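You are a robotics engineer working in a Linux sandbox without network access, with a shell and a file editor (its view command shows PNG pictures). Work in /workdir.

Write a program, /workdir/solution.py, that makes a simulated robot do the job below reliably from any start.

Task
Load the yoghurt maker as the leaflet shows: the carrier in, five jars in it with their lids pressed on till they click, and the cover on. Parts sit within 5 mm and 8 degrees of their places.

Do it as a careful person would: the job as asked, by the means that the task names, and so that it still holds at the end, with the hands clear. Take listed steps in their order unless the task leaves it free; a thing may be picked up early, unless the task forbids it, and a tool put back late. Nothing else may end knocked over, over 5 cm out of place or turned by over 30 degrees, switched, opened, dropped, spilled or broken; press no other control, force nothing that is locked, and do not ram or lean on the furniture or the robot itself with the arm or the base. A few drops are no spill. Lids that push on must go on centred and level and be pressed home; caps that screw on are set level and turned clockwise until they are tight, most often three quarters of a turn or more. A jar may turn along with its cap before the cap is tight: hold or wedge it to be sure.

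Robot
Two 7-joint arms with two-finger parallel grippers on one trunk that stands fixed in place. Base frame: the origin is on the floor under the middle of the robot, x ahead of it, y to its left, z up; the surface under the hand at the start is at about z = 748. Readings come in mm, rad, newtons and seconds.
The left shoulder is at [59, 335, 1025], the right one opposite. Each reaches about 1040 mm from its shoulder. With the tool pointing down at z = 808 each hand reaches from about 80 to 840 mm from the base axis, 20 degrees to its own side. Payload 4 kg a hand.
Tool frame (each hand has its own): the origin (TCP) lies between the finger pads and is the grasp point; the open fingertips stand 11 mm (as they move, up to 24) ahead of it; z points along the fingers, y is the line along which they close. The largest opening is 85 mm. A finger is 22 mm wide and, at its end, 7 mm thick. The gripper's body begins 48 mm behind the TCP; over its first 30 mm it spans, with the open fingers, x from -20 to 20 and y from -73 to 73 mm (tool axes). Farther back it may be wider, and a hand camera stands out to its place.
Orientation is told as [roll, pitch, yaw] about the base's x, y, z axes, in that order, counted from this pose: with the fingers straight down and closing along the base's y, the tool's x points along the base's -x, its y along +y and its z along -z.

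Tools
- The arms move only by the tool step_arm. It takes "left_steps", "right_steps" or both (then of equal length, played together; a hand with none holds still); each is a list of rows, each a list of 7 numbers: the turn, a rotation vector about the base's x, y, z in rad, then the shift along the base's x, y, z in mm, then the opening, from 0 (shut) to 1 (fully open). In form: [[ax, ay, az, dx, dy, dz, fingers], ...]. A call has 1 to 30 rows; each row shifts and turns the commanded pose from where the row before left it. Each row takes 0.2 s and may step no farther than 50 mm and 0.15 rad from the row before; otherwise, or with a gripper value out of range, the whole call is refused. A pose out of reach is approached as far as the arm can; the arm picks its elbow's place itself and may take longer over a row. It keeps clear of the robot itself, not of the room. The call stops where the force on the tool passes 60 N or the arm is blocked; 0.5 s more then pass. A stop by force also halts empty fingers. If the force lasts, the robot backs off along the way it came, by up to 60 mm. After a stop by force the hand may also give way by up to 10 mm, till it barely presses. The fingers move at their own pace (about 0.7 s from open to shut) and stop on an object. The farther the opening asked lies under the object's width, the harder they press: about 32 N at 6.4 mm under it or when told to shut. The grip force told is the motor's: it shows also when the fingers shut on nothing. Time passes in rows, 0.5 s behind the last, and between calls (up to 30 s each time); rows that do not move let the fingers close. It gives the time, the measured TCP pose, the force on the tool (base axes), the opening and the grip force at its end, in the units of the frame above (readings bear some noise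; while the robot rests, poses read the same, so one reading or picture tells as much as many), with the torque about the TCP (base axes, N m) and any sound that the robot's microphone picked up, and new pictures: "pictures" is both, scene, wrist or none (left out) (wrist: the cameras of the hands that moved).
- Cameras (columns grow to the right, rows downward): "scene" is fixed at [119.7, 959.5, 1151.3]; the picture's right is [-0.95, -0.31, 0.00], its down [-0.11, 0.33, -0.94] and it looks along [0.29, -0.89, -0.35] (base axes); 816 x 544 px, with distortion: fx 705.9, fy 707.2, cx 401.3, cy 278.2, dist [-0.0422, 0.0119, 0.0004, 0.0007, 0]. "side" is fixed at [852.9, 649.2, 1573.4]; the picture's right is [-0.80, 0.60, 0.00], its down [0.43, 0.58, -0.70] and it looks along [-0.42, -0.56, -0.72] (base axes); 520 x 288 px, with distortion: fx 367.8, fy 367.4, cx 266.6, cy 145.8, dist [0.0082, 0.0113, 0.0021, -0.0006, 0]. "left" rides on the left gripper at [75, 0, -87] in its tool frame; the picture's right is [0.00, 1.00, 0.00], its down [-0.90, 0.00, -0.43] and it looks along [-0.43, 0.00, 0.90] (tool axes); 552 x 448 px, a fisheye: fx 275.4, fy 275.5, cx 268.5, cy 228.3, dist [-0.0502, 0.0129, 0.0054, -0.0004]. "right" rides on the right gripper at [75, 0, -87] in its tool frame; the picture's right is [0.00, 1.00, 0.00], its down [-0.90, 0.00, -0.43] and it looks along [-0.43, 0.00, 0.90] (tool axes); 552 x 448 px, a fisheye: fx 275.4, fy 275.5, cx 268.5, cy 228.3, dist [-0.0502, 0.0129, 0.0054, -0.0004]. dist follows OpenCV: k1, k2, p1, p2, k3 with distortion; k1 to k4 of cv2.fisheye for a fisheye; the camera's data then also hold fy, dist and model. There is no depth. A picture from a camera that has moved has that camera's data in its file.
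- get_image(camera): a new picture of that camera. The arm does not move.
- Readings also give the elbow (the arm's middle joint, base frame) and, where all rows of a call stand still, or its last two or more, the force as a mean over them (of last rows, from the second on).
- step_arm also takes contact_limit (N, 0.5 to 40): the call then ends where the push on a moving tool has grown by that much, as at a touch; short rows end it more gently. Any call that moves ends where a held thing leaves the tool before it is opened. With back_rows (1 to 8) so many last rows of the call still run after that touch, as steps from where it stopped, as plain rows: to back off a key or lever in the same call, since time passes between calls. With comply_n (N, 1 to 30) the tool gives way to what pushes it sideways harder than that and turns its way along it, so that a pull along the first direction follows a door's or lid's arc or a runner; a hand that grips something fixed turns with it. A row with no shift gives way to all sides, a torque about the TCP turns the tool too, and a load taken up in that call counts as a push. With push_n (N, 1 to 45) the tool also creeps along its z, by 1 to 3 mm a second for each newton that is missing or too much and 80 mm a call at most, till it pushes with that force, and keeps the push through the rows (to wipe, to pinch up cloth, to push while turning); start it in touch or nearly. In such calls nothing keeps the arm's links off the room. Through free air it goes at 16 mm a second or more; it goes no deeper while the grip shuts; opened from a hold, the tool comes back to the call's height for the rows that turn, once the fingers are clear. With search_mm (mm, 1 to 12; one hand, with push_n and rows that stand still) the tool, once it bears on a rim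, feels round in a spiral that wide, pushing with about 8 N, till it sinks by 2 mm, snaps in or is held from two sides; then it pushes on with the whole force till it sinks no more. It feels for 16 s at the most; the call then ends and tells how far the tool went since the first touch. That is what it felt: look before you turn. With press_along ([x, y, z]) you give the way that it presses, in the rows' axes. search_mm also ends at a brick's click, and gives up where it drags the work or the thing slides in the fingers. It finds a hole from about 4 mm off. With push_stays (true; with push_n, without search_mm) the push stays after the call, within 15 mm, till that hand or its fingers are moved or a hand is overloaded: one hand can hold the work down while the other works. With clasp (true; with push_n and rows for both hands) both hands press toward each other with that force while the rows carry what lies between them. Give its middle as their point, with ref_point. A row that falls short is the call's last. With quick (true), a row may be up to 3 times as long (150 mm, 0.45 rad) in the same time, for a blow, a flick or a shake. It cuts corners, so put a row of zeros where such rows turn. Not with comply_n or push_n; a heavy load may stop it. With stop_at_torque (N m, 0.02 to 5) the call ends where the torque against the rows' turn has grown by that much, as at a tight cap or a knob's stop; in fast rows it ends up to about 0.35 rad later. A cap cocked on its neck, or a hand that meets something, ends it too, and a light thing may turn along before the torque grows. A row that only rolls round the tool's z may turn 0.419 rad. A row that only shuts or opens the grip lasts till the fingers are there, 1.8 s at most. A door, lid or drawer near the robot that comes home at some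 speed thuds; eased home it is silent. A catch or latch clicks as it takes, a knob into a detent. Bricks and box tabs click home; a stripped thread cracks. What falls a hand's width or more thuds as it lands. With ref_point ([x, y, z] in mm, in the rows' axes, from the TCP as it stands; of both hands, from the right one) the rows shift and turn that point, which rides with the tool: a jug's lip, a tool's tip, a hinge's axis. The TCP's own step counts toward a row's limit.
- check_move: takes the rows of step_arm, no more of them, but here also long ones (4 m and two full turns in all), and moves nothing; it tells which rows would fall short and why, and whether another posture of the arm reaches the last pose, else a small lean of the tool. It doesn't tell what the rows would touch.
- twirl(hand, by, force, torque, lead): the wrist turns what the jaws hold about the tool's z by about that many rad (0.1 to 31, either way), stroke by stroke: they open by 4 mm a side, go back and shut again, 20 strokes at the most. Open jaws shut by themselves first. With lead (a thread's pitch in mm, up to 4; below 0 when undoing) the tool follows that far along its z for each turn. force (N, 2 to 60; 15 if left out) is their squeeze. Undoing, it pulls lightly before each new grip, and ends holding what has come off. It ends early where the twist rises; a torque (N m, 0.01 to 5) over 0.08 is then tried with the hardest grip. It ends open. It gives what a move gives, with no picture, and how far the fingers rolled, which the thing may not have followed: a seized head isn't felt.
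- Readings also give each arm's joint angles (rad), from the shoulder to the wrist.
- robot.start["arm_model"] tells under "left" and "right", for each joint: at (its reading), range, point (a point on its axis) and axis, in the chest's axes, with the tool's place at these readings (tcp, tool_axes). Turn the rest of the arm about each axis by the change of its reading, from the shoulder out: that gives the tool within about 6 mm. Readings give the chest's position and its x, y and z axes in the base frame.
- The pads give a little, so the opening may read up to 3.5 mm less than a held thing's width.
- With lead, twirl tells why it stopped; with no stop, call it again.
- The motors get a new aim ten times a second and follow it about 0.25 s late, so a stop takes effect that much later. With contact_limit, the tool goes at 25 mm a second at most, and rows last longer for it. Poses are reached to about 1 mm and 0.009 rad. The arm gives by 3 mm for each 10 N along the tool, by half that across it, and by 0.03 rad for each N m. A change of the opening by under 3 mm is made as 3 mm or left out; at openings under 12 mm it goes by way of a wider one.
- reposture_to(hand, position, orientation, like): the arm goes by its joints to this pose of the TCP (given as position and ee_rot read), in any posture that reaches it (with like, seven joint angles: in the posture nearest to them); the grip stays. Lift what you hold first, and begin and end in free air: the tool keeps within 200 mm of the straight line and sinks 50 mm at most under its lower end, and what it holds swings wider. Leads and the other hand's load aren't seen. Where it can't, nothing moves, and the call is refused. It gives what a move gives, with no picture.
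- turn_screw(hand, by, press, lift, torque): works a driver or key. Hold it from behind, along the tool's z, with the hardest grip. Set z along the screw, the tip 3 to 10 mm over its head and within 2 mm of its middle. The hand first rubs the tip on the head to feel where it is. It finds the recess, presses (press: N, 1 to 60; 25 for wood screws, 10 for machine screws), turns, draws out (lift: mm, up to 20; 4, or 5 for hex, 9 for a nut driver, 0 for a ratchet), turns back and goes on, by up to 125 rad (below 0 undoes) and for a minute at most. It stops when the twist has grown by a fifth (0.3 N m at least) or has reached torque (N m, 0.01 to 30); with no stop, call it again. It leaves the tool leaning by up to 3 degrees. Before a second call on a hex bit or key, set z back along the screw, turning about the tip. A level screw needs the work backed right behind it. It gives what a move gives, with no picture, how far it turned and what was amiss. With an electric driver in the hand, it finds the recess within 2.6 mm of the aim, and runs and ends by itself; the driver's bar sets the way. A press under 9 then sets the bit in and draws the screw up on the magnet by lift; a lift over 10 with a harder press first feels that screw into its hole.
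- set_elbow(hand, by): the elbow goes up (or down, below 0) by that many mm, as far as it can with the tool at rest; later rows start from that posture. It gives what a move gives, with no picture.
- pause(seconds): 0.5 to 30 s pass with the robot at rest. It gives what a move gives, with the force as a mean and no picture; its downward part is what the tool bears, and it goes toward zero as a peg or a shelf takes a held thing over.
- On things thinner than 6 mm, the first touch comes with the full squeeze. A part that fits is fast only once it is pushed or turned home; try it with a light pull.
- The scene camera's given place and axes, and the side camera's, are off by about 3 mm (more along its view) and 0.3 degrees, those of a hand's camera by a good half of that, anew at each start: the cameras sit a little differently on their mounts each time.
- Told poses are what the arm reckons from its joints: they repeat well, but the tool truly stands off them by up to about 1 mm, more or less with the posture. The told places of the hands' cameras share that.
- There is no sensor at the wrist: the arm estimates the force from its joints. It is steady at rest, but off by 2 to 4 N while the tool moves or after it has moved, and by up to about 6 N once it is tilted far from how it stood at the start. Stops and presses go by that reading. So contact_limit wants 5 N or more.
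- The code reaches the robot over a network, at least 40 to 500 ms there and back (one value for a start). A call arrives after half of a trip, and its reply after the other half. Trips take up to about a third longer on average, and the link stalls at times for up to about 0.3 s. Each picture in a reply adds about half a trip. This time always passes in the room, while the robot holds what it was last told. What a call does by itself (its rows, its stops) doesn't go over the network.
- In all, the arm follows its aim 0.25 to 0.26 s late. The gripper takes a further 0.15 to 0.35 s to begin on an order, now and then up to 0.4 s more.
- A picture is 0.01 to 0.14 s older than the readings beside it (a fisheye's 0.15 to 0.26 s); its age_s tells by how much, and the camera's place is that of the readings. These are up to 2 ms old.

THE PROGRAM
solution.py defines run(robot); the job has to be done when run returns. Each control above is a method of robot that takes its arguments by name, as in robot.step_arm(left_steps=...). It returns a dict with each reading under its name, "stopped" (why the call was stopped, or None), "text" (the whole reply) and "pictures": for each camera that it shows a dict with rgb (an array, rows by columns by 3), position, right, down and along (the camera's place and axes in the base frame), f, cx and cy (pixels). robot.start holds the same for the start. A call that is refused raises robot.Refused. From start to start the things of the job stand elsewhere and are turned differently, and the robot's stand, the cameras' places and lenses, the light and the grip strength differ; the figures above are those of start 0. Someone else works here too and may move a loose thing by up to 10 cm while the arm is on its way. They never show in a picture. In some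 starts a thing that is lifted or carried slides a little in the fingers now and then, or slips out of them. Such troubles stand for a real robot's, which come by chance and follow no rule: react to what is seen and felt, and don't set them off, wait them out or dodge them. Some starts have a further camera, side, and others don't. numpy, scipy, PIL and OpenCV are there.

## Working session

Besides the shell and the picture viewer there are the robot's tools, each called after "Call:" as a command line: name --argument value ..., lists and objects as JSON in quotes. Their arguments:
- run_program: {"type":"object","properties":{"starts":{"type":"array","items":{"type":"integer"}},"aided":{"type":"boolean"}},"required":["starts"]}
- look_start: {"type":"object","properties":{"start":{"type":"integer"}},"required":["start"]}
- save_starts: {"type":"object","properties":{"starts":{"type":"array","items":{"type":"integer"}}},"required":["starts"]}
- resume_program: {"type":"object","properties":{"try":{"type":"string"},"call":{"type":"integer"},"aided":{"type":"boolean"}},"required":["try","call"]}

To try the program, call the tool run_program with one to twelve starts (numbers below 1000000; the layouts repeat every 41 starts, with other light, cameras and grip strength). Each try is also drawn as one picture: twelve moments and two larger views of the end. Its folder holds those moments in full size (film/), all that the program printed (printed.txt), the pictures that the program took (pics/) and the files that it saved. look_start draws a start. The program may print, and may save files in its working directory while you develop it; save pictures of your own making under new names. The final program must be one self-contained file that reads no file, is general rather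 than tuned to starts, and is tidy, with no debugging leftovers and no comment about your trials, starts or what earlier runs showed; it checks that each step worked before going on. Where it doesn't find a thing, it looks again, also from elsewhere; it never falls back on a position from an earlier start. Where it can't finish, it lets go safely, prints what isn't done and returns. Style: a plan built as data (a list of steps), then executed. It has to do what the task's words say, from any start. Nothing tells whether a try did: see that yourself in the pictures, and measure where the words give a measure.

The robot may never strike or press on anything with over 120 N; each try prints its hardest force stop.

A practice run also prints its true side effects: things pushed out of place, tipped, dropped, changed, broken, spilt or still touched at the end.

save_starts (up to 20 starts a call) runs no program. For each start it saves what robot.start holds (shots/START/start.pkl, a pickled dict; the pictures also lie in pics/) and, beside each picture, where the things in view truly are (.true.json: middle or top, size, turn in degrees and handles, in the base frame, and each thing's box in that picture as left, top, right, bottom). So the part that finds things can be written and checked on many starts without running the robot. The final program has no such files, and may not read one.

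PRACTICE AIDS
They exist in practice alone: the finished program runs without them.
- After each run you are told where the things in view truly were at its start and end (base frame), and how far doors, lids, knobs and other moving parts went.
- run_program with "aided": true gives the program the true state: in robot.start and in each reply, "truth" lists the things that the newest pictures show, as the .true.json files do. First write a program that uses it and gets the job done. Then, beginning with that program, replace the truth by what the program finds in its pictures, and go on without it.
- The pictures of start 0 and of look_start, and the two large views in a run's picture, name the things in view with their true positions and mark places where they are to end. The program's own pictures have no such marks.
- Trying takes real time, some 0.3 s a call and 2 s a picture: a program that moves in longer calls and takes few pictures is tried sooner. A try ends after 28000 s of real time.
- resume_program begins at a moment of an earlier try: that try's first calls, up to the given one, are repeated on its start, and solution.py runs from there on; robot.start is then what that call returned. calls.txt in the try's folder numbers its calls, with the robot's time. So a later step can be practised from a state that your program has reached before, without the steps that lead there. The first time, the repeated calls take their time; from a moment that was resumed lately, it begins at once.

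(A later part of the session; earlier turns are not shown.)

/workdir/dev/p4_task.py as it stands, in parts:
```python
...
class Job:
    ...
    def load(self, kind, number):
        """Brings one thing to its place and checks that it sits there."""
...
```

View /tmp/m4054.png

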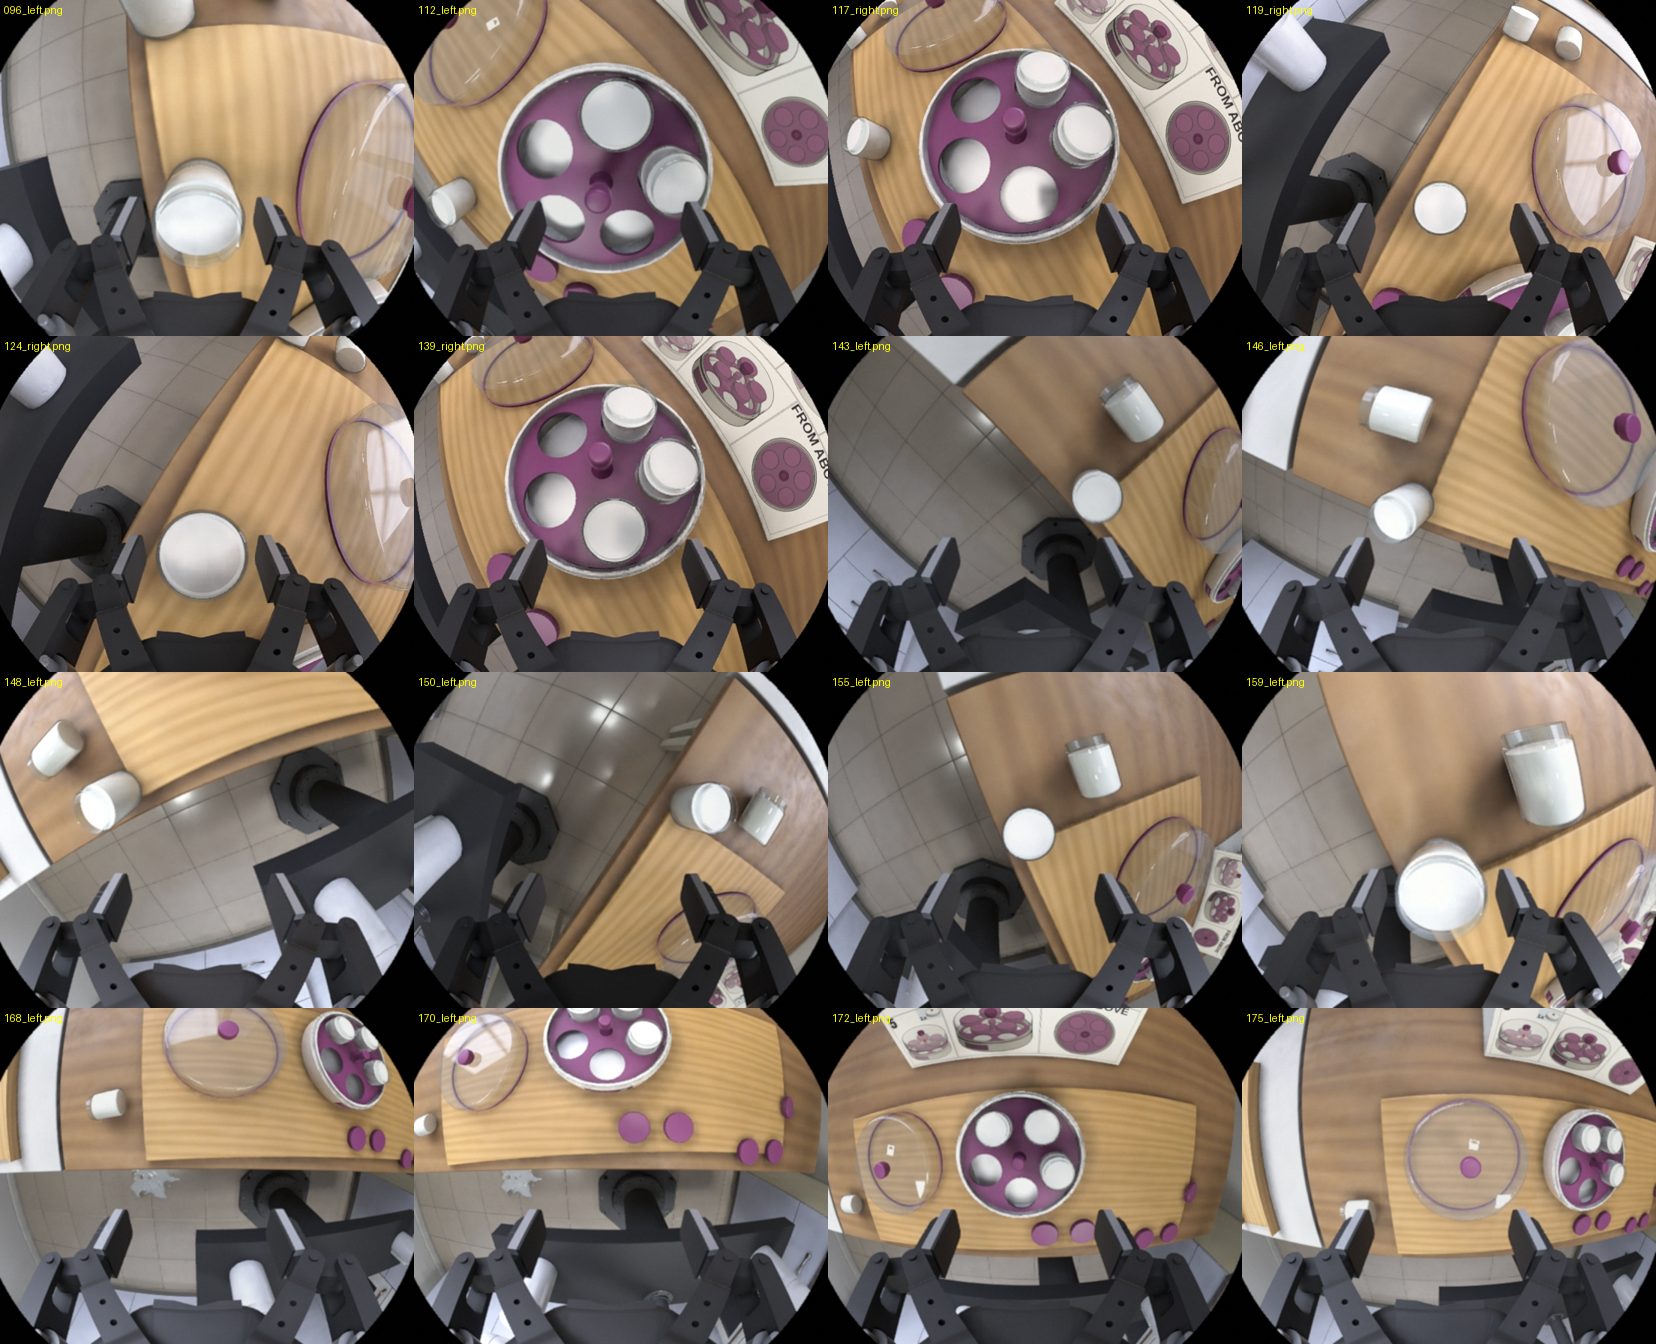

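```bash
cd /workdir && ls runs | wc -l; grep -l "slipped" runs/*/printed.txt | while read f; do echo "$(dirname $f | cut -d/ -f2): $(grep slipped $f | cut -d: -f1 | tr '\n' ';') $(grep -c 'Not done' $f)"; done
```

```text
163
011_start0: lid 2 pressed on; 0
011_start10: jar 5 in; 0
011_start8: jar 5 in; 0
012_start14: jar 4 in;jar 5 in; 0
012_start18: lid 4 pressed on; 0
012_start20: cover on; 0
013_start22: jar 3 in; 1
013_start23: jar 1 in;jar 2 in;jar 4 in;jar 4 in;lid 3 pressed on;lid 4 pressed on; 1
013_start24: carrier in; 1
013_start25: jar 1 in;jar 2 in;jar 3 in;jar 3 in; 1
013_start27: carrier in; 1
013_start28: jar 1 in;jar 2 in; 1
013_start29: carrier in;jar 3 in;lid 1 pressed on;lid 2 pressed on;lid 3 pressed on;lid 5 pressed on;cover on; 1
013_start30: jar 1 in;jar 3 in; 1
014_start31: jar 1 in;jar 2 in; 1
014_start32: jar 1 in;lid 3 pressed on; 1
014_start33: jar 5 in;lid 3 pressed on;lid 4 pressed on; 1
014_start34: jar 4 in;lid 1 pressed on; 1
014_start35: jar 1 in;jar 3 in;jar 3 in; 1
014_start36: jar 2 in; 1
015_start37: jar 1 in;jar 3 in; 0
016_start78: jar 2 in; 0
017_start115: cover on; 0
017_start82: jar 5 in; 0
017_start85: jar 4 in; 0
018_start1034: lid 5 pressed on; 0
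019_start3: jar 1 in; 0
021_start2050: lid 2 pressed on; 0
021_start2053: cover on; 0
021_start2054: jar 4 in; 0
021_start2057: lid 5 pressed on;cover on; 0
021_start2058: jar 4 in;jar 5 in; 1
022_start6: carrier in; 0
026_start3053: lid 4 pressed on; 1
026_start3060: jar 3 in; 0
026_start3065: cover on; 0
028_start2058: lid 3 pressed on;lid 3 pressed on; 0
029_start4023: jar 1 in;lid 5 pressed on; 0
029_start4054: jar 4 in;jar 4 in; 1
029_start4056: lid 5 pressed on; 0
029_start4057: jar 4 in; 0
```

```bash
cd /workdir && cat dev/p1_geom.py; grep -n "def inside" -A12 dev/p2_vision.py; grep -n "def on_edge" -A10 dev/p2_vision.py; grep -n "def behind" -A10 dev/p2_vision.py; grep -n "def find_board" -A32 dev/p2_vision.py
```

```text
"""Loads the yoghurt maker: the carrier, five jars, their lids and the cover.

Lengths are in mm and angles in rad, in the robot's base frame. The hand cameras find the
things; every step is checked by sight and touch, and tried again where it did not work.
"""
from contextlib import suppress
from copy import copy
from dataclasses import dataclass, field, replace
from functools import lru_cache
from itertools import product
from math import radians

import cv2
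import numpy as np
from scipy import ndimage
from scipy.spatial.transform import Rotation

UP = np.array([0.0, 0.0, 1.0])
TABLE, BOARD = 748.0, 760.0     # heights of the table's top, and of the board that lies on it
HANDS = ("left", "right")
OPEN = 85                       # the fingers' widest gap


# ---------------------------------------------------------------- the things

@dataclass(frozen=True)
class Shape:
    """How a kind of thing looks, and how it is held."""
    colour: str         # the layer of a picture in which the thing shows
    outline: tuple      # the cylinder that shows in it: radius, from height, to height
    solid: tuple = ()   # the tubes that a hand keeps clear of: outer and inner radius, height
    width: float = 0    # between the pads when it is held
    tips: float = 0     # height of the fingertips' lowest corner when it is held
    bite: float = 0     # how far the fingertips then reach past its axis


SHAPES = {
    "board": Shape("yellow", (0, 0, 0)),
    "base": Shape("pale", (108, 11, 49), ((108, 0, 22), (108, 100, 58))),
    "carrier": Shape("purple", (97.6, 0, 4), ((97, 0, 3), (10, 0, 50)), 19.6, 23, 5),
    "jar": Shape("pale", (24.8, 6, 54), ((27, 0, 68),), 53.8, 38, 5),
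    "lid": Shape("purple", (28, 0, 14), ((28.5, 0, 15),), 56.7, 2.5),
    "cover": Shape("purple", (15.5, 68, 81), ((108, 0, 60), (16, 0, 81)), 31.6, 63),
}
RAISED_LID = replace(SHAPES["lid"], colour="vivid", outline=(27.6, 2, 15))   # against the carrier
BOARD_SIZE = np.array([340.0, 840.0])
HOLE_RADIUS, HOLE_RING, HOLE_PITCH = 28.2, 62.0, radians(72)
COVER_RIM = (106.5, 2.0)                 # radius and height of the cover's purple ring
LABEL = (41.2, 15.5, 41.5)               # half the width of the base's label, from and to height
SEAT = {"carrier": 42, "jar": 22, "lid": 81, "cover": 50}   # heights above the base's foot
RIM = {"carrier": 16, "jar": 23, "lid": 9, "cover": 8}      # how much higher it sits if it misses


@dataclass(eq=False)
class Thing:
    """A thing as it is thought to stand."""
    kind: str
    foot: np.ndarray                     # middle of its bottom
    axis: np.ndarray = field(default_factory=UP.copy)
    yaw: float = 0.0                     # toward a hole of the carrier, or the base's label
    support: float = 0.0                 # share of its outline that the pictures bear out
    misses: int = 0                      # how often a picture failed to show it at its place

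    @property
    def shape(self):
        return RAISED_LID if self.kind == "lid" and self.foot[2] > BOARD + 35 else SHAPES[self.kind]

    @property
    def radius(self):
        return self.shape.solid[0][0]

    @property
    def wide(self):
        return self.radius > 50

    @property
    def tilt(self):
        return float(np.arccos(np.clip(self.axis[2], -1, 1)))

    @property
    def middle(self):
        """Middle of the part that shows in the pictures."""
        return self.at(np.mean(self.shape.outline[1:]))

    @property
    def lying(self):
        return self.tilt > radians(55)

    @property
    def bottom(self):
        """Height of its lowest point."""
        radius, _, top = self.shape.solid[0]
        return min(self.foot[2], self.at(top)[2]) - radius * np.sin(self.tilt)

    @property
    def top(self):
        """Height of its highest point."""
        return max(self.at(top)[2] + radius * np.sin(self.tilt)
                   for radius, _, top in self.shape.solid)

    def at(self, height):
        return self.foot + height * self.axis

    def holes(self):
        return [self.foot + HOLE_RING * bearing(self.yaw + i * HOLE_PITCH) for i in range(5)]

    def end_for_end(self):
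        """The thing with the same outline and its axis the other way."""
        return replace(self, foot=2 * self.middle - self.foot, axis=-self.axis,
                       yaw=azimuth(-self.axis))


def laid(kind, place, yaw):
    """A jar or lid that lies on its side on this place, with its top toward the yaw."""
    thing = Thing(kind, place, bearing(yaw), yaw)
    return replace(thing, foot=2 * place - thing.middle + thing.radius * UP)


def unit(v):
    return v / (np.linalg.norm(v, axis=-1, keepdims=True) + 1e-9)


def bearing(angle):
    """The level unit vector, or vectors, at this angle from the x axis."""
    return np.stack([np.cos(angle), np.sin(angle), np.zeros_like(angle)], -1)


def azimuth(v):
    return float(np.arctan2(v[1], v[0]))


def wrap(angle, period=2 * np.pi):
    return (angle + period / 2) % period - period / 2


def apart(a, b):
    """Distance as seen from above."""
    return float(np.hypot(a[0] - b[0], a[1] - b[1]))


def at_height(point, z):
    return np.array([point[0], point[1], z])


def turn(rotation_vector):
    return Rotation.from_rotvec(rotation_vector).as_matrix()


def upright_to(axis):
    """The shortest rotation that takes the vertical to this axis."""
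    hinge = np.cross(UP, axis) + [1e-7, 0, 0]
    return turn(unit(hinge) * np.arccos(np.clip(axis[2], -1, 1)))


def inside(board, points):
    """How far within the board's edges these points lie, as seen from above."""
    local = (points - board.foot) @ turn(board.yaw * UP)
    return np.min(BOARD_SIZE / 2 - np.abs(local[..., :2]), -1)


def on_edge(thing, board):
    """Whether the thing is so near the board's edge that this may prop it up."""
    return -thing.radius - 15 < inside(board, thing.middle) < 8


def behind(board, points):
    """How far beyond the board's far edge, where the leaflet stands, these points lie."""
    return (points - board.foot) @ bearing(board.yaw) - BOARD_SIZE[0] / 2


def clearance(points, things):
    """The least distance from any of these points to any of the things; below 0 inside one."""
    least = np.inf
    for thing in things:
        height = (points - thing.foot) @ thing.axis
        radius = np.linalg.norm(points - thing.at(height[:, None]), axis=1)
        for outer, inner, top in thing.shape.solid:
            beside = np.maximum(radius - outer, inner - radius) if inner else radius - outer
            beyond = np.maximum(height - top, -height)
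            outside = np.hypot(beside.clip(0), beyond.clip(0))
            within = np.maximum(beside, beyond).clip(None, 0)
            least = min(least, np.min(outside + within))
    return least


# ---------------------------------------------------------------- the hand

CAMERA = np.array([75.0, 0.0, -87.0])    # in the tool's frame


@dataclass(eq=False)
class Pose:
    """A frame: its origin, and its axes as columns."""
    place: np.ndarray
    axes: np.ndarray

    def world(self, points):
        return np.asarray(points) @ self.axes.T + self.place

    def local(self, points):
        return (np.asarray(points) - self.place) @ self.axes

    def shifted(self, by):
        return Pose(self.place + by, self.axes)


def attitude(heading, lean):
    """Tool axes with the camera on the side of the heading and the fingers leaning that way."""
    return turn([0, 0, heading]) @ turn([0, -lean, 0]) @ np.diag([1.0, -1.0, -1.0])


def heading_of(axes):
    return azimuth(np.cross(UP, axes[:, 1]))


def carried(thing, before, after):
    """The thing as it stands once the hand that holds it has gone from one pose to the other."""
    spin = after.axes @ before.axes.T
    return replace(thing, foot=after.world(before.local(thing.foot)), axis=spin @ thing.axis,
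                   yaw=azimuth(spin @ bearing(thing.yaw)))


def fingertip(gap):
    """How far the fingertips stand ahead of the TCP at this opening."""
    return np.sqrt(57.15 ** 2 - (gap / 2 - 4.9) ** 2) - 32.5


@lru_cache(maxsize=None)
def finger_blocks(gap):
    """Surface points of the convex blocks that make up fingers and palm, in the tool's frame."""
    half, tip = gap / 2, fingertip(gap)
    sections = [  # from and to: z, half width along x, least and greatest y
        ((tip, 11, half, half + 7), (tip - 36, 11, half, half + 12)),
        ((tip - 36, 13.5, half, half + 20), (tip - 57, 19.5, half, half + 32)),
        ((tip - 44, 19.5, half - 2, half + 22), (-62, 19.5, 5, 30)),
        ((tip - 57, 14, half, half + 32), (-95, 14, 30, 66)),
        ((-48, 20, 0, 22), (-80, 36, 0, 42)),
    ]
    along, across, out = np.meshgrid(np.linspace(0, 1, 6), [-1, 0, 1], [0, 0.5, 1])
    blocks = []
    for first, last in sections:
        z, wide, inner, outer = (a + (b - a) * along for a, b in zip(first, last))
        points = np.stack([across * wide, inner + out * (outer - inner), z], -1).reshape(-1, 3)
        blocks += [points, points * [1, -1, 1]]
    return blocks


@lru_cache(maxsize=None)
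def hand_points(gap):
    """Surface points of fingers, palm, wrist and camera, in the tool's frame."""
    ring = bearing(np.arange(12) * np.pi / 6)
    wrist = [48 * ring + z * UP for z in range(-100, -370, -24)]
    camera = [CAMERA + 24 * ring + z * UP for z in (10, -10, -30)]
    return np.concatenate(finger_blocks(gap) + wrist + camera)


def grip_pose(thing, heading, lean):
    """The pose in which a hand holds the thing; heading and lean count from the thing's own."""
    shape = thing.shape
    axes = upright_to(thing.axis) @ attitude(thing.yaw + heading, lean)
    bite = shape.bite if abs(lean) < radians(40) else 5
    pinch = [-4 if lean >= 0 else 4, 0, fingertip(shape.width) - bite]
    height = shape.tips + bite * np.cos(lean) + 7 * abs(np.sin(lean))
    return Pose(thing.at(height) - axes @ pinch, axes)


246:def find_board(views):
247-    """The board, which is yellower than the table round it."""
248-    image = np.nan_to_num(plan_view(views, "yellow", BOARD))
249-    image /= np.percentile(image, 94)
250-    size = np.int32(BOARD_SIZE / CELL)
251-    score = ndimage.uniform_filter(np.clip(image - 0.6, 0, 0.3), size, mode="constant") ** 2
252-    for axis, way in ((0, 1), (0, -1), (1, 1), (1, -1)):
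253-        inner, outer = np.roll(image, -4 * way, axis), np.roll(image, 4 * way, axis)
254-        edge = np.clip(inner - outer - 0.04, 0, 0.15) * (inner > 0.55)
255-        edge = ndimage.uniform_filter(edge, (5, size[1]) if axis == 0 else (size[0], 5))
256-        score *= np.roll(edge, way * size[axis] // 2, axis) + 0.005
257-    middle = at_height(AREA.reshape(-1, 2)[score.argmax()], BOARD)
258-    guesses = [Thing("board", middle, yaw=yaw) for yaw in (-0.03, 0.03)]
259-    return best_of(fit(guess, views, (10, 10, 0, 0, 0, 0.05)) for guess in guesses)
260-
261-
262-def likely_places(kind, views, most, lift=0):
263-    """Places that look like a thing of this kind, so far above the board; the best first."""
264-    shape = Thing(kind, (BOARD + lift) * UP).shape
265-    radius, low, high = shape.outline
266-    level = BOARD + lift + {"base": 54, "jar": 22}.get(kind, (low + high) / 2)
267-    image = plan_view(views, shape.colour, level)
268-    body = (radius - 12, radius - 2) if kind == "base" else (0, 0.85 * radius)
269-    score = ring_mean(image, *body) - ring_mean(image, radius + 4, radius + 14)
270-    if kind == "cover" and not lift:
271-        image = plan_view(views, "purple", BOARD + COVER_RIM[1])
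272-        rim = ring_mean(image, COVER_RIM[0] - 4, COVER_RIM[0] + 4) - ring_mean(image, 85, 97)
273-        score = np.minimum(score, 8 * rim)
274-    peaks = (score == ndimage.maximum_filter(score, int(max(radius, 30) / CELL))) & (score > 0.12)
275-    return [at_height(p, BOARD + lift) for p in AREA[peaks][np.argsort(-score[peaks])[:most]]]
276-
277-
278-def hole_yaw(carrier, views):
```

Call:
run_program --starts '[5002,5004,5005,5006,5008,5009,5012,5013,5014,5016,5017,5018]'

```text
start 5002: the program ran to its end; ended at 922 s after 480 calls; force stops 0; side effects: none; picture: runs/030_start5002/film.png
truly, at the start (base frame, mm): yoghurt maker base middle [547.0, 70.0, 789.0], turned -89.0 degrees; jar carrier middle [556.0, -185.0, 785.0], turned -89.0 degrees; yoghurt jar middle [325.0, 375.0, 794.0], turned -3.0 degrees; yoghurt jar middle [372.0, 288.0, 794.0], turned -12.0 degrees; yoghurt jar middle [374.0, 515.0, 787.0], turned 178.0 degrees; yoghurt jar middle [373.0, 190.0, 794.0], turned -89.0 degrees; yoghurt jar middle [374.0, 107.0, 794.0], turned -89.0 degrees; maker cover middle [543.0, 335.0, 801.0], turned -89.0 degrees; yoghurt lid middle [376.0, 25.0, 767.0], turned -89.0 degrees; yoghurt lid middle [331.0, -51.0, 767.0], turned 92.0 degrees; yoghurt lid middle [342.0, -137.0, 767.0], turned -1.0 degrees; yoghurt lid middle [379.0, -224.0, 767.0], turned -89.0 degrees; yoghurt lid middle [346.0, -370.0, 762.0], turned 38.0 degrees; bamboo board middle [497.0, 69.0, 754.0], turned -89.0 degrees
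truly, at the end (base frame, mm): yoghurt maker base middle [547.0, 70.0, 789.0], turned -89.0 degrees; jar carrier middle [548.0, 69.0, 827.0], turned -90.0 degrees; yoghurt jar middle [530.0, 128.0, 816.0], turned -170.0 degrees; yoghurt jar middle [529.0, 10.0, 816.0], turned -35.0 degrees; yoghurt jar middle [485.0, 71.0, 816.0], turned 133.0 degrees; yoghurt jar middle [598.0, 33.0, 816.0], turned 152.0 degrees; yoghurt jar middle [600.0, 106.0, 816.0], turned -88.0 degrees; maker cover middle [547.0, 70.0, 851.0], turned -113.0 degrees; yoghurt lid middle [529.0, 10.0, 848.0], turned -40.0 degrees; yoghurt lid middle [530.0, 128.0, 848.0], turned 21.0 degrees; yoghurt lid middle [600.0, 106.0, 848.0], turned 12.0 degrees; yoghurt lid middle [598.0, 33.0, 848.0], turned -136.0 degrees; yoghurt lid middle [485.0, 71.0, 848.0], turned 145.0 degrees
carrier in: it slipped out of the fingers

start 5004: the program ran to its end; ended at 736 s after 368 calls; force stops 0; side effects: none; picture: runs/030_start5004/film.png
truly, at the start (base frame, mm): yoghurt maker base middle [606.0, 44.0, 789.0], turned -90.0 degrees; jar carrier middle [600.0, -327.0, 785.0], turned 104.0 degrees; yoghurt jar middle [464.0, 498.0, 782.0], turned 17.0 degrees; yoghurt jar middle [419.0, 338.0, 794.0], turned -11.0 degrees; yoghurt jar middle [435.0, 251.0, 794.0], turned -90.0 degrees; yoghurt jar middle [435.0, 168.0, 794.0], turned -90.0 degrees; yoghurt jar middle [405.0, 83.0, 794.0], turned 88.0 degrees; maker cover middle [607.0, 309.0, 801.0], turned -90.0 degrees; yoghurt lid middle [488.0, -134.0, 767.0], turned 53.0 degrees; yoghurt lid middle [634.0, -152.0, 767.0], turned 159.0 degrees; yoghurt lid middle [400.0, -162.0, 767.0], turned -164.0 degrees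; yoghurt lid middle [394.0, -250.0, 767.0], turned 180.0 degrees; yoghurt lid middle [414.0, -423.0, 755.0], turned -3.0 degrees; bamboo board middle [556.0, 45.0, 754.0], turned -90.0 degrees
truly, at the end (base frame, mm): yoghurt maker base middle [606.0, 44.0, 789.0], turned -90.0 degrees; jar carrier middle [608.0, 43.0, 827.0], turned 126.0 degrees; yoghurt jar middle [547.0, 44.0, 816.0], turned -31.0 degrees; yoghurt jar middle [590.0, -16.0, 816.0], turned 97.0 degrees; yoghurt jar middle [590.0, 102.0, 816.0], turned -78.0 degrees; yoghurt jar middle [659.0, 7.0, 816.0], turned -79.0 degrees; yoghurt jar middle [658.0, 79.0, 816.0], turned 123.0 degrees; maker cover middle [606.0, 45.0, 851.0], turned -115.0 degrees; yoghurt lid middle [591.0, -16.0, 849.0], turned 40.0 degrees; yoghurt lid middle [659.0, 7.0, 848.0], turned -154.0 degrees; yoghurt lid middle [590.0, 102.0, 848.0], turned -165.0 degrees; yoghurt lid middle [658.0, 79.0, 848.0], turned -73.0 degrees; yoghurt lid middle [547.0, 44.0, 848.0], turned 164.0 degrees

start 5005: the program ran to its end; ended at 790 s after 438 calls; force stops 0; side effects: none; picture: runs/030_start5005/film.png
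truly, at the start (base frame, mm): yoghurt maker base middle [670.0, 11.0, 789.0], turned 89.0 degrees; jar carrier middle [645.0, -215.0, 785.0], turned -90.0 degrees; yoghurt jar middle [494.0, 502.0, 782.0], turned 64.0 degrees; yoghurt jar middle [429.0, 355.0, 794.0], turned 35.0 degrees; yoghurt jar middle [520.0, 367.0, 794.0], turned 98.0 degrees; yoghurt jar middle [443.0, 170.0, 794.0], turned -173.0 degrees; yoghurt jar middle [664.0, 211.0, 794.0], turned 7.0 degrees; maker cover middle [683.0, 382.0, 801.0], turned -4.0 degrees; yoghurt lid middle [483.0, 254.0, 767.0], turned 13.0 degrees; yoghurt lid middle [468.0, -85.0, 767.0], turned -90.0 degrees; yoghurt lid middle [567.0, -388.0, 765.0], turned -167.0 degrees; yoghurt lid middle [436.0, -415.0, 755.0], turned 175.0 degrees; yoghurt lid middle [459.0, -279.0, 767.0], turned -150.0 degrees; bamboo board middle [590.0, 40.0, 754.0], turned -90.0 degrees
truly, at the end (base frame, mm): yoghurt maker base middle [670.0, 11.0, 789.0], turned 89.0 degrees; jar carrier middle [670.0, 10.0, 827.0], turned -54.0 degrees; yoghurt jar middle [619.0, -26.0, 816.0], turned 3.0 degrees; yoghurt jar middle [621.0, 47.0, 816.0], turned 72.0 degrees; yoghurt jar middle [691.0, -49.0, 816.0], turned 147.0 degrees; yoghurt jar middle [689.0, 71.0, 816.0], turned 175.0 degrees; yoghurt jar middle [732.0, 12.0, 816.0], turned 7.0 degrees; maker cover middle [671.0, 11.0, 851.0], turned -30.0 degrees; yoghurt lid middle [689.0, 71.0, 848.0], turned 36.0 degrees; yoghurt lid middle [691.0, -49.0, 848.0], turned -114.0 degrees; yoghurt lid middle [619.0, -26.0, 848.0], turned -66.0 degrees; yoghurt lid middle [621.0, 47.0, 848.0], turned -88.0 degrees; yoghurt lid middle [732.0, 12.0, 848.0], turned -126.0 degrees

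start 5006: the program ran to its end; ended at 793 s after 420 calls; force stops 0; side effects: none; picture: runs/030_start5006/film.png
truly, at the start (base frame, mm): yoghurt maker base middle [692.0, 67.0, 789.0], turned -88.0 degrees; jar carrier middle [696.0, -235.0, 785.0], turned 95.0 degrees; yoghurt jar middle [478.0, 469.0, 794.0], turned 67.0 degrees; yoghurt jar middle [564.0, 516.0, 782.0], turned -54.0 degrees; yoghurt jar middle [514.0, 267.0, 794.0], turned -88.0 degrees; yoghurt jar middle [474.0, 345.0, 794.0], turned 123.0 degrees; yoghurt jar middle [519.0, 101.0, 794.0], turned -88.0 degrees; maker cover middle [684.0, 332.0, 801.0], turned -88.0 degrees; yoghurt lid middle [522.0, 20.0, 767.0], turned -88.0 degrees; yoghurt lid middle [524.0, -63.0, 767.0], turned -88.0 degrees; yoghurt lid middle [527.0, -146.0, 767.0], turned -88.0 degrees; yoghurt lid middle [529.0, -229.0, 767.0], turned -88.0 degrees; yoghurt lid middle [520.0, -345.0, 767.0], turned -178.0 degrees; bamboo board middle [642.0, 65.0, 754.0], turned -88.0 degrees
truly, at the end (base frame, mm): yoghurt maker base middle [692.0, 67.0, 789.0], turned -88.0 degrees; jar carrier middle [692.0, 67.0, 827.0], turned 127.0 degrees; yoghurt jar middle [742.0, 103.0, 816.0], turned -34.0 degrees; yoghurt jar middle [629.0, 65.0, 816.0], turned -62.0 degrees; yoghurt jar middle [674.0, 8.0, 816.0], turned -75.0 degrees; yoghurt jar middle [671.0, 124.0, 816.0], turned 112.0 degrees; yoghurt jar middle [742.0, 32.0, 816.0], turned -99.0 degrees; maker cover middle [692.0, 67.0, 851.0], turned -112.0 degrees; yoghurt lid middle [674.0, 8.0, 848.0], turned -87.0 degrees; yoghurt lid middle [629.0, 65.0, 848.0], turned -135.0 degrees; yoghurt lid middle [671.0, 124.0, 848.0],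 turned -106.0 degrees; yoghurt lid middle [742.0, 32.0, 848.0], turned -110.0 degrees; yoghurt lid middle [742.0, 103.0, 848.0], turned 179.0 degrees
carrier in: the carrier sits askew
jar 5 in: the jar is not where it was

start 5008: the program ran to its end; ended at 945 s after 490 calls; force stops 0; side effects: none; picture: runs/030_start5008/film.png
truly, at the start (base frame, mm): yoghurt maker base middle [643.0, 118.0, 789.0], turned -89.0 degrees; jar carrier middle [636.0, -136.0, 785.0], turned -171.0 degrees; yoghurt jar middle [556.0, 592.0, 774.0], turned -174.0 degrees; yoghurt jar middle [474.0, 520.0, 794.0], turned 78.0 degrees; yoghurt jar middle [469.0, 323.0, 794.0], turned -89.0 degrees; yoghurt jar middle [422.0, 430.0, 794.0], turned -15.0 degrees; yoghurt jar middle [440.0, 163.0, 794.0], turned -157.0 degrees; maker cover middle [640.0, 383.0, 801.0], turned -89.0 degrees; yoghurt lid middle [471.0, 75.0, 767.0], turned -89.0 degrees; yoghurt lid middle [431.0, -7.0, 767.0], turned -137.0 degrees; yoghurt lid middle [473.0, -91.0, 767.0], turned -89.0 degrees; yoghurt lid middle [464.0, -215.0, 767.0], turned -105.0 degrees; yoghurt lid middle [454.0, -335.0, 755.0], turned 51.0 degrees; bamboo board middle [593.0, 118.0, 754.0], turned -89.0 degrees
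truly, at the end (base frame, mm): yoghurt maker base middle [643.0, 118.0, 789.0], turned -89.0 degrees; jar carrier middle [643.0, 119.0, 827.0], turned -161.0 degrees; yoghurt jar middle [580.0, 118.0, 816.0], turned 91.0 degrees; yoghurt jar middle [695.0, 83.0, 816.0], turned 54.0 degrees; yoghurt jar middle [626.0, 59.0, 816.0], turned -125.0 degrees; yoghurt jar middle [624.0, 177.0, 816.0], turned -26.0 degrees; yoghurt jar middle [693.0, 156.0, 816.0], turned -24.0 degrees; maker cover middle [643.0, 118.0, 851.0], turned -115.0 degrees; yoghurt lid middle [693.0, 156.0, 848.0], turned -101.0 degrees; yoghurt lid middle [624.0, 177.0, 848.0], turned -114.0 degrees; yoghurt lid middle [626.0, 59.0, 848.0], turned -90.0 degrees; yoghurt lid middle [695.0, 83.0, 848.0], turned -93.0 degrees; yoghurt lid middle [580.0, 118.0, 849.0], turned 172.0 degrees
jar 5 in: it slipped out of the fingers

start 5009: the program ran to its end; ended at 887 s after 446 calls; force stops 0; side effects: none; picture: runs/030_start5009/film.png
truly, at the start (base frame, mm): yoghurt maker base middle [631.0, -7.0, 789.0], turned -90.0 degrees; jar carrier middle [636.0, -346.0, 785.0], turned 65.0 degrees; yoghurt jar middle [431.0, 399.0, 794.0], turned -18.0 degrees; yoghurt jar middle [415.0, 306.0, 794.0], turned 156.0 degrees; yoghurt jar middle [733.0, 153.0, 794.0], turned -56.0 degrees; yoghurt jar middle [432.0, 124.0, 794.0], turned 17.0 degrees; yoghurt jar middle [608.0, 154.0, 794.0], turned -147.0 degrees; maker cover middle [618.0, 320.0, 801.0], turned -4.0 degrees; yoghurt lid middle [467.0, 9.0, 767.0], turned -73.0 degrees; yoghurt lid middle [459.0, -132.0, 767.0], turned -90.0 degrees; yoghurt lid middle [459.0, -215.0, 767.0], turned -90.0 degrees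; yoghurt lid middle [459.0, -298.0, 767.0], turned -90.0 degrees; yoghurt lid middle [446.0, -469.0, 755.0], turned -52.0 degrees; bamboo board middle [581.0, -7.0, 754.0], turned -90.0 degrees
truly, at the end (base frame, mm): yoghurt maker base middle [631.0, -7.0, 789.0], turned -90.0 degrees; jar carrier middle [631.0, -7.0, 827.0], turned 126.0 degrees; yoghurt jar middle [612.0, 51.0, 816.0], turned -29.0 degrees; yoghurt jar middle [568.0, -8.0, 816.0], turned 136.0 degrees; yoghurt jar middle [680.0, -43.0, 816.0], turned -79.0 degrees; yoghurt jar middle [612.0, -66.0, 816.0], turned 30.0 degrees; yoghurt jar middle [681.0, 29.0, 816.0], turned -134.0 degrees; maker cover middle [630.0, -7.0, 851.0], turned -41.0 degrees; yoghurt lid middle [680.0, -43.0, 848.0], turned -72.0 degrees; yoghurt lid middle [611.0, 51.0, 849.0], turned -101.0 degrees; yoghurt lid middle [612.0, -66.0, 848.0], turned -101.0 degrees; yoghurt lid middle [681.0, 29.0, 848.0], turned -68.0 degrees; yoghurt lid middle [568.0, -8.0, 848.0], turned 126.0 degrees
jar 5 in: something is in the way of the jar
lid 5 pressed on: it slipped out of the fingers

start 5012: the program ran to its end; ended at 793 s after 416 calls; force stops 0; side effects: none; picture: runs/030_start5012/film.png
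truly, at the start (base frame, mm): yoghurt maker base middle [540.0, 90.0, 789.0], turned -90.0 degrees; jar carrier middle [545.0, -165.0, 785.0], turned -90.0 degrees; yoghurt jar middle [348.0, 453.0, 794.0], turned 20.0 degrees; yoghurt jar middle [321.0, 538.0, 782.0], turned 115.0 degrees; yoghurt jar middle [368.0, 296.0, 794.0], turned -90.0 degrees; yoghurt jar middle [328.0, 225.0, 794.0], turned 1.0 degrees; yoghurt jar middle [444.0, 264.0, 794.0], turned 169.0 degrees; maker cover middle [566.0, 424.0, 801.0], turned -86.0 degrees; yoghurt lid middle [368.0, 48.0, 767.0], turned -90.0 degrees; yoghurt lid middle [368.0, -35.0, 767.0], turned -90.0 degrees; yoghurt lid middle [368.0, -118.0, 767.0], turned -90.0 degrees; yoghurt lid middle [395.0, -230.0, 767.0], turned 26.0 degrees; yoghurt lid middle [393.0, -327.0, 767.0], turned -92.0 degrees; bamboo board middle [490.0, 90.0, 754.0], turned -90.0 degrees
truly, at the end (base frame, mm): yoghurt maker base middle [540.0, 90.0, 789.0], turned -90.0 degrees; jar carrier middle [541.0, 90.0, 827.0], turned -90.0 degrees; yoghurt jar middle [592.0, 52.0, 816.0], turned 32.0 degrees; yoghurt jar middle [521.0, 31.0, 816.0], turned -166.0 degrees; yoghurt jar middle [523.0, 149.0, 816.0], turned 126.0 degrees; yoghurt jar middle [478.0, 90.0, 816.0], turned 85.0 degrees; yoghurt jar middle [591.0, 127.0, 816.0], turned -95.0 degrees; maker cover middle [540.0, 91.0, 851.0], turned -124.0 degrees; yoghurt lid middle [521.0, 31.0, 848.0], turned -42.0 degrees; yoghurt lid middle [523.0, 149.0, 849.0], turned -53.0 degrees; yoghurt lid middle [592.0, 52.0, 848.0], turned -126.0 degrees; yoghurt lid middle [591.0, 127.0, 848.0], turned 109.0 degrees; yoghurt lid middle [478.0, 90.0, 848.0], turned -93.0 degrees

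start 5013: the program ran to its end; ended at 900 s after 437 calls; force stops 0; side effects: none; picture: runs/030_start5013/film.png
truly, at the start (base frame, mm): yoghurt maker base middle [706.0, 51.0, 789.0], turned 94.0 degrees; jar carrier middle [687.0, -223.0, 785.0], turned -91.0 degrees; yoghurt jar middle [571.0, 483.0, 782.0], turned 107.0 degrees; yoghurt jar middle [523.0, 326.0, 794.0], turned -91.0 degrees; yoghurt jar middle [521.0, 243.0, 794.0], turned -91.0 degrees; yoghurt jar middle [519.0, 160.0, 794.0], turned -91.0 degrees; yoghurt jar middle [488.0, 402.0, 794.0], turned 155.0 degrees; maker cover middle [695.0, 297.0, 801.0], turned -91.0 degrees; yoghurt lid middle [481.0, 5.0, 767.0], turned -82.0 degrees; yoghurt lid middle [525.0, -80.0, 767.0], turned -98.0 degrees; yoghurt lid middle [511.0, -171.0, 767.0], turned -91.0 degrees; yoghurt lid middle [578.0, -410.0, 762.0], turned -3.0 degrees; yoghurt lid middle [494.0, -413.0, 755.0], turned 161.0 degrees; bamboo board middle [638.0, 34.0, 754.0], turned -91.0 degrees
truly, at the end (base frame, mm): yoghurt maker base middle [706.0, 51.0, 789.0], turned 94.0 degrees; jar carrier middle [705.0, 49.0, 827.0], turned -51.0 degrees; yoghurt jar middle [653.0, 84.0, 816.0], turned 87.0 degrees; yoghurt jar middle [655.0, 9.0, 816.0], turned -15.0 degrees; yoghurt jar middle [728.0, -7.0, 816.0], turned -64.0 degrees; yoghurt jar middle [767.0, 55.0, 816.0], turned -40.0 degrees; yoghurt jar middle [721.0, 111.0, 816.0], turned 112.0 degrees; maker cover middle [705.0, 51.0, 851.0], turned -114.0 degrees; yoghurt lid middle [721.0, 111.0, 848.0], turned -66.0 degrees; yoghurt lid middle [728.0, -7.0, 848.0], turned -95.0 degrees; yoghurt lid middle [767.0, 55.0, 848.0], turned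 -99.0 degrees; yoghurt lid middle [653.0, 84.0, 848.0], turned 105.0 degrees; yoghurt lid middle [655.0, 9.0, 848.0], turned -5.0 degrees

start 5014: the program ran to its end; ended at 879 s after 418 calls; force stops 0; side effects: none; picture: runs/030_start5014/film.png
truly, at the start (base frame, mm): yoghurt maker base middle [640.0, -10.0, 789.0], turned -90.0 degrees; jar carrier middle [676.0, -339.0, 785.0], turned -178.0 degrees; yoghurt jar middle [418.0, 449.0, 782.0], turned -121.0 degrees; yoghurt jar middle [468.0, 279.0, 794.0], turned -90.0 degrees; yoghurt jar middle [446.0, 202.0, 794.0], turned 57.0 degrees; yoghurt jar middle [468.0, 113.0, 794.0], turned -90.0 degrees; yoghurt jar middle [468.0, 30.0, 794.0], turned -90.0 degrees; maker cover middle [647.0, 287.0, 801.0], turned 13.0 degrees; yoghurt lid middle [468.0, -52.0, 767.0], turned -90.0 degrees; yoghurt lid middle [479.0, -205.0, 767.0], turned 149.0 degrees; yoghurt lid middle [475.0, -469.0, 755.0], turned -99.0 degrees; yoghurt lid middle [447.0, -309.0, 767.0], turned 173.0 degrees; yoghurt lid middle [468.0, -384.0, 767.0], turned -90.0 degrees; bamboo board middle [590.0, -10.0, 754.0], turned -90.0 degrees
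truly, at the end (base frame, mm): yoghurt maker base middle [640.0, -10.0, 789.0], turned -90.0 degrees; jar carrier middle [640.0, -9.0, 827.0], turned -162.0 degrees; yoghurt jar middle [577.0, -9.0, 816.0], turned 47.0 degrees; yoghurt jar middle [621.0, 51.0, 816.0], turned -90.0 degrees; yoghurt jar middle [620.0, -69.0, 816.0], turned 57.0 degrees; yoghurt jar middle [691.0, 28.0, 816.0], turned -66.0 degrees; yoghurt jar middle [689.0, -45.0, 816.0], turned -66.0 degrees; maker cover middle [640.0, -9.0, 851.0], turned -24.0 degrees; yoghurt lid middle [621.0, 51.0, 848.0], turned -126.0 degrees; yoghurt lid middle [620.0, -69.0, 848.0], turned -115.0 degrees; yoghurt lid middle [577.0, -9.0, 848.0], turned -29.0 degrees; yoghurt lid middle [691.0, 28.0, 848.0], turned -139.0 degrees; yoghurt lid middle [689.0, -45.0, 848.0], turned -7.0 degrees
lid 5 pressed on: the lid is not where it was

start 5016: the program ran to its end; ended at 771 s after 396 calls; force stops 0; side effects: none; picture: runs/030_start5016/film.png
truly, at the start (base frame, mm): yoghurt maker base middle [592.0, 85.0, 789.0], turned -89.0 degrees; jar carrier middle [603.0, -170.0, 785.0], turned -89.0 degrees; yoghurt jar middle [413.0, 527.0, 788.0], turned 60.0 degrees; yoghurt jar middle [414.0, 370.0, 794.0], turned -89.0 degrees; yoghurt jar middle [416.0, 287.0, 794.0], turned -89.0 degrees; yoghurt jar middle [418.0, 204.0, 794.0], turned -89.0 degrees; yoghurt jar middle [419.0, 121.0, 794.0], turned -89.0 degrees; maker cover middle [596.0, 328.0, 801.0], turned -5.0 degrees; yoghurt lid middle [421.0, 39.0, 767.0], turned -89.0 degrees; yoghurt lid middle [380.0, -44.0, 767.0], turned 48.0 degrees; yoghurt lid middle [451.0, -132.0, 767.0], turned 110.0 degrees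; yoghurt lid middle [427.0, -210.0, 767.0], turned -89.0 degrees; yoghurt lid middle [408.0, -314.0, 767.0], turned -13.0 degrees; bamboo board middle [542.0, 84.0, 754.0], turned -89.0 degrees; yoghurt maker leaflet middle [845.0, 147.0, 881.0], turned -89.0 degrees
truly, at the end (base frame, mm): yoghurt maker base middle [592.0, 85.0, 789.0], turned -89.0 degrees; jar carrier middle [593.0, 85.0, 827.0], turned -89.0 degrees; yoghurt jar middle [530.0, 83.0, 816.0], turned -22.0 degrees; yoghurt jar middle [643.0, 122.0, 816.0], turned 17.0 degrees; yoghurt jar middle [574.0, 143.0, 816.0], turned -76.0 degrees; yoghurt jar middle [573.0, 26.0, 816.0], turned -88.0 degrees; yoghurt jar middle [643.0, 49.0, 816.0], turned -52.0 degrees; maker cover middle [592.0, 86.0, 851.0], turned -29.0 degrees; yoghurt lid middle [573.0, 26.0, 848.0], turned -40.0 degrees; yoghurt lid middle [530.0, 83.0, 848.0], turned 74.0 degrees; yoghurt lid middle [643.0, 122.0, 848.0], turned 99.0 degrees; yoghurt lid middle [643.0, 49.0, 848.0], turned -64.0 degrees; yoghurt lid middle [574.0, 143.0, 848.0], turned -83.0 degrees

start 5017: the program ran to its end; ended at 706 s after 341 calls; force stops 0; side effects: none; picture: runs/030_start5017/film.png
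truly, at the start (base frame, mm): yoghurt maker base middle [739.0, 38.0, 789.0], turned -92.0 degrees; jar carrier middle [708.0, -243.0, 785.0], turned 91.0 degrees; yoghurt jar middle [553.0, 419.0, 794.0], turned 9.0 degrees; yoghurt jar middle [574.0, 331.0, 794.0], turned -92.0 degrees; yoghurt jar middle [572.0, 248.0, 794.0], turned -92.0 degrees; yoghurt jar middle [570.0, 165.0, 794.0], turned -92.0 degrees; yoghurt jar middle [531.0, 76.0, 794.0], turned 168.0 degrees; maker cover middle [749.0, 346.0, 801.0], turned -97.0 degrees; yoghurt lid middle [566.0, 0.0, 767.0], turned -92.0 degrees; yoghurt lid middle [563.0, -83.0, 767.0], turned -92.0 degrees; yoghurt lid middle [561.0, -166.0, 767.0], turned -92.0 degrees; yoghurt lid middle [549.0, -245.0, 767.0], turned 115.0 degrees; yoghurt lid middle [557.0, -332.0, 767.0], turned -92.0 degrees; bamboo board middle [689.0, 39.0, 754.0], turned -92.0 degrees
truly, at the end (base frame, mm): yoghurt maker base middle [739.0, 38.0, 789.0], turned -92.0 degrees; jar carrier middle [739.0, 40.0, 827.0], turned 125.0 degrees; yoghurt jar middle [721.0, 100.0, 816.0], turned -28.0 degrees; yoghurt jar middle [676.0, 41.0, 816.0], turned -57.0 degrees; yoghurt jar middle [720.0, -19.0, 816.0], turned -81.0 degrees; yoghurt jar middle [790.0, 75.0, 816.0], turned -105.0 degrees; yoghurt jar middle [787.0, 3.0, 816.0], turned 178.0 degrees; maker cover middle [738.0, 38.0, 851.0], turned -124.0 degrees; yoghurt lid middle [676.0, 41.0, 848.0], turned -141.0 degrees; yoghurt lid middle [720.0, -19.0, 848.0], turned -81.0 degrees; yoghurt lid middle [787.0, 3.0, 848.0], turned -82.0 degrees; yoghurt lid middle [790.0, 75.0, 849.0], turned 150.0 degrees; yoghurt lid middle [721.0, 100.0, 848.0], turned -105.0 degrees

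start 5018: the program ran to its end; ended at 797 s after 425 calls; force stops 0; side effects: yoghurt jar broken; spilled 79 ml or g; something was spilt; picture: runs/030_start5018/film.png
truly, at the start (base frame, mm): yoghurt maker base middle [736.0, 109.0, 789.0], turned -175.0 degrees; jar carrier middle [740.0, -121.0, 785.0], turned -92.0 degrees; yoghurt jar middle [670.0, 552.0, 794.0], turned 96.0 degrees; yoghurt jar middle [582.0, 429.0, 794.0], turned -92.0 degrees; yoghurt jar middle [547.0, 353.0, 794.0], turned 163.0 degrees; yoghurt jar middle [576.0, 263.0, 794.0], turned -92.0 degrees; yoghurt jar middle [537.0, 191.0, 794.0], turned -101.0 degrees; maker cover middle [753.0, 399.0, 801.0], turned -92.0 degrees; yoghurt lid middle [570.0, 98.0, 767.0], turned -92.0 degrees; yoghurt lid middle [567.0, 15.0, 767.0], turned -92.0 degrees; yoghurt lid middle [520.0, -77.0, 767.0], turned 12.0 degrees; yoghurt lid middle [595.0, -187.0, 767.0], turned 86.0 degrees; yoghurt lid middle [589.0, -262.0, 767.0], turned -12.0 degrees
truly, at the end (base frame, mm): yoghurt maker base middle [736.0, 109.0, 789.0], turned -175.0 degrees; jar carrier middle [735.0, 110.0, 827.0], turned -104.0 degrees; yoghurt jar middle [701.0, 56.0, 816.0], turned 109.0 degrees; yoghurt jar middle [791.0, 134.0, 816.0], turned -129.0 degrees; yoghurt jar middle [731.0, 173.0, 816.0], turned 114.0 degrees; yoghurt jar middle [776.0, 62.0, 816.0], turned -105.0 degrees; yoghurt jar middle [-8434.0, 3701.0, -60005.0], turned -91.0 degrees; maker cover middle [753.0, 399.0, 801.0], turned -92.0 degrees; yoghurt lid middle [570.0, 98.0, 767.0], turned -92.0 degrees; yoghurt lid middle [567.0, 15.0, 767.0], turned -92.0 degrees; yoghurt lid middle [520.0, -77.0, 767.0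], turned 12.0 degrees; yoghurt lid middle [595.0, -187.0, 767.0], turned 86.0 degrees; yoghurt lid middle [589.0, -262.0, 767.0], turned -12.0 degrees
jar 2 in: it slipped out of the fingers
jar 5 in: no jar is in sight
jar 5 in: no jar is in sight
jar 5 in: no jar is in sight
jar 5 in: no jar is in sight
jar 5 in: no jar is in sight
jar 5 in: no jar is in sight
Not done: jar 5 in; lid 1 pressed on; lid 2 pressed on; lid 3 pressed on; lid 4 pressed on; lid 5 pressed on; cover on
```

```bash
cd /workdir && cat runs/030_start5018/calls.txt | sed -n 60,125p | awk '{printf "%s %s %s | ", $1,$2,$4} END{print ""}'; python3 - <<'EOF'
from PIL import Image, ImageDraw
import glob, json
fs=[f for f in sorted(glob.glob('runs/030_start5018/pics/*.png')) if 60<=int(f.split('/')[-1].split('_')[0])<=150]
for f in fs:
    j=json.load(open(f[:-4]+'.json')); print(f.split('/')[-1], [round(x) for x in j['position']])
EOF
```

```text
60 119.0 get_image | 61 120.0 step_arm | 62 121.9 step_arm | 63 123.7 step_arm | 64 127.2 step_arm | 65 130.4 step_arm | 66 131.3 step_arm | 67 136.6 step_arm | 68 138.2 step_arm | 69 139.4 step_arm | 70 140.6 step_arm | 71 141.9 step_arm | 72 142.9 step_arm | 73 142.9 get_image | 74 145.8 step_arm | 75 148.6 reposture_to | 76 152.9 step_arm | 77 153.0 get_image | 78 155.2 step_arm | 79 155.2 get_image | 80 156.5 step_arm | 81 157.4 step_arm | 82 161.4 step_arm | 83 161.5 get_image | 84 162.5 step_arm | 85 164.3 step_arm | 86 166.0 step_arm | 87 168.6 step_arm | 88 172.7 reposture_to | 89 174.6 step_arm | 90 174.7 get_image | 91 177.9 step_arm | 92 177.9 get_image | 93 180.5 step_arm | 94 180.6 get_image | 95 183.7 step_arm | 96 183.8 get_image | 97 186.2 reposture_to | 98 187.8 step_arm | 99 189.7 step_arm | 100 189.8 get_image | 101 192.3 step_arm | 102 192.4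 get_image | 103 194.2 step_arm | 104 194.2 get_image | 105 196.7 step_arm | 106 196.7 get_image | 107 202.7 reposture_to | 108 206.1 step_arm | 109 206.1 get_image | 110 208.7 step_arm | 111 208.7 get_image | 112 211.3 step_arm | 113 211.4 get_image | 114 213.2 step_arm | 115 213.2 get_image | 116 217.0 step_arm | 117 217.0 get_image | 118 221.3 reposture_to | 119 224.1 step_arm | 120 224.1 get_image | 121 225.9 step_arm | 122 226.0 get_image | 123 228.8 step_arm | 124 228.8 get_image | 125 230.6 step_arm | 
063_right.png [736, 110, 1006]
068_left.png [795, 133, 1006]
071_left.png [590, 440, 1018]
076_left.png [592, 439, 936]
091_left.png [793, 133, 1006]
096_right.png [776, 62, 1005]
099_right.png [545, 202, 1016]
103_right.png [545, 202, 934]
112_left.png [444, 450, 1137]
114_left.png [443, 132, 1138]
116_left.png [662, 131, 1138]
118_left.png [663, 450, 1138]
123_right.png [442, -450, 1136]
125_right.png [442, -130, 1136]
127_right.png [663, -131, 1136]
130_right.png [663, -450, 1137]
133_left.png [743, 292, 1137]
136_left.png [553, 291, 1139]
138_left.png [362, 601, 1137]
140_left.png [583, 620, 1139]
142_left.png [552, 2, 1139]
146_right.png [742, -290, 1136]
148_right.png [552, -290, 1137]
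150_right.png [362, -600, 1137]
```

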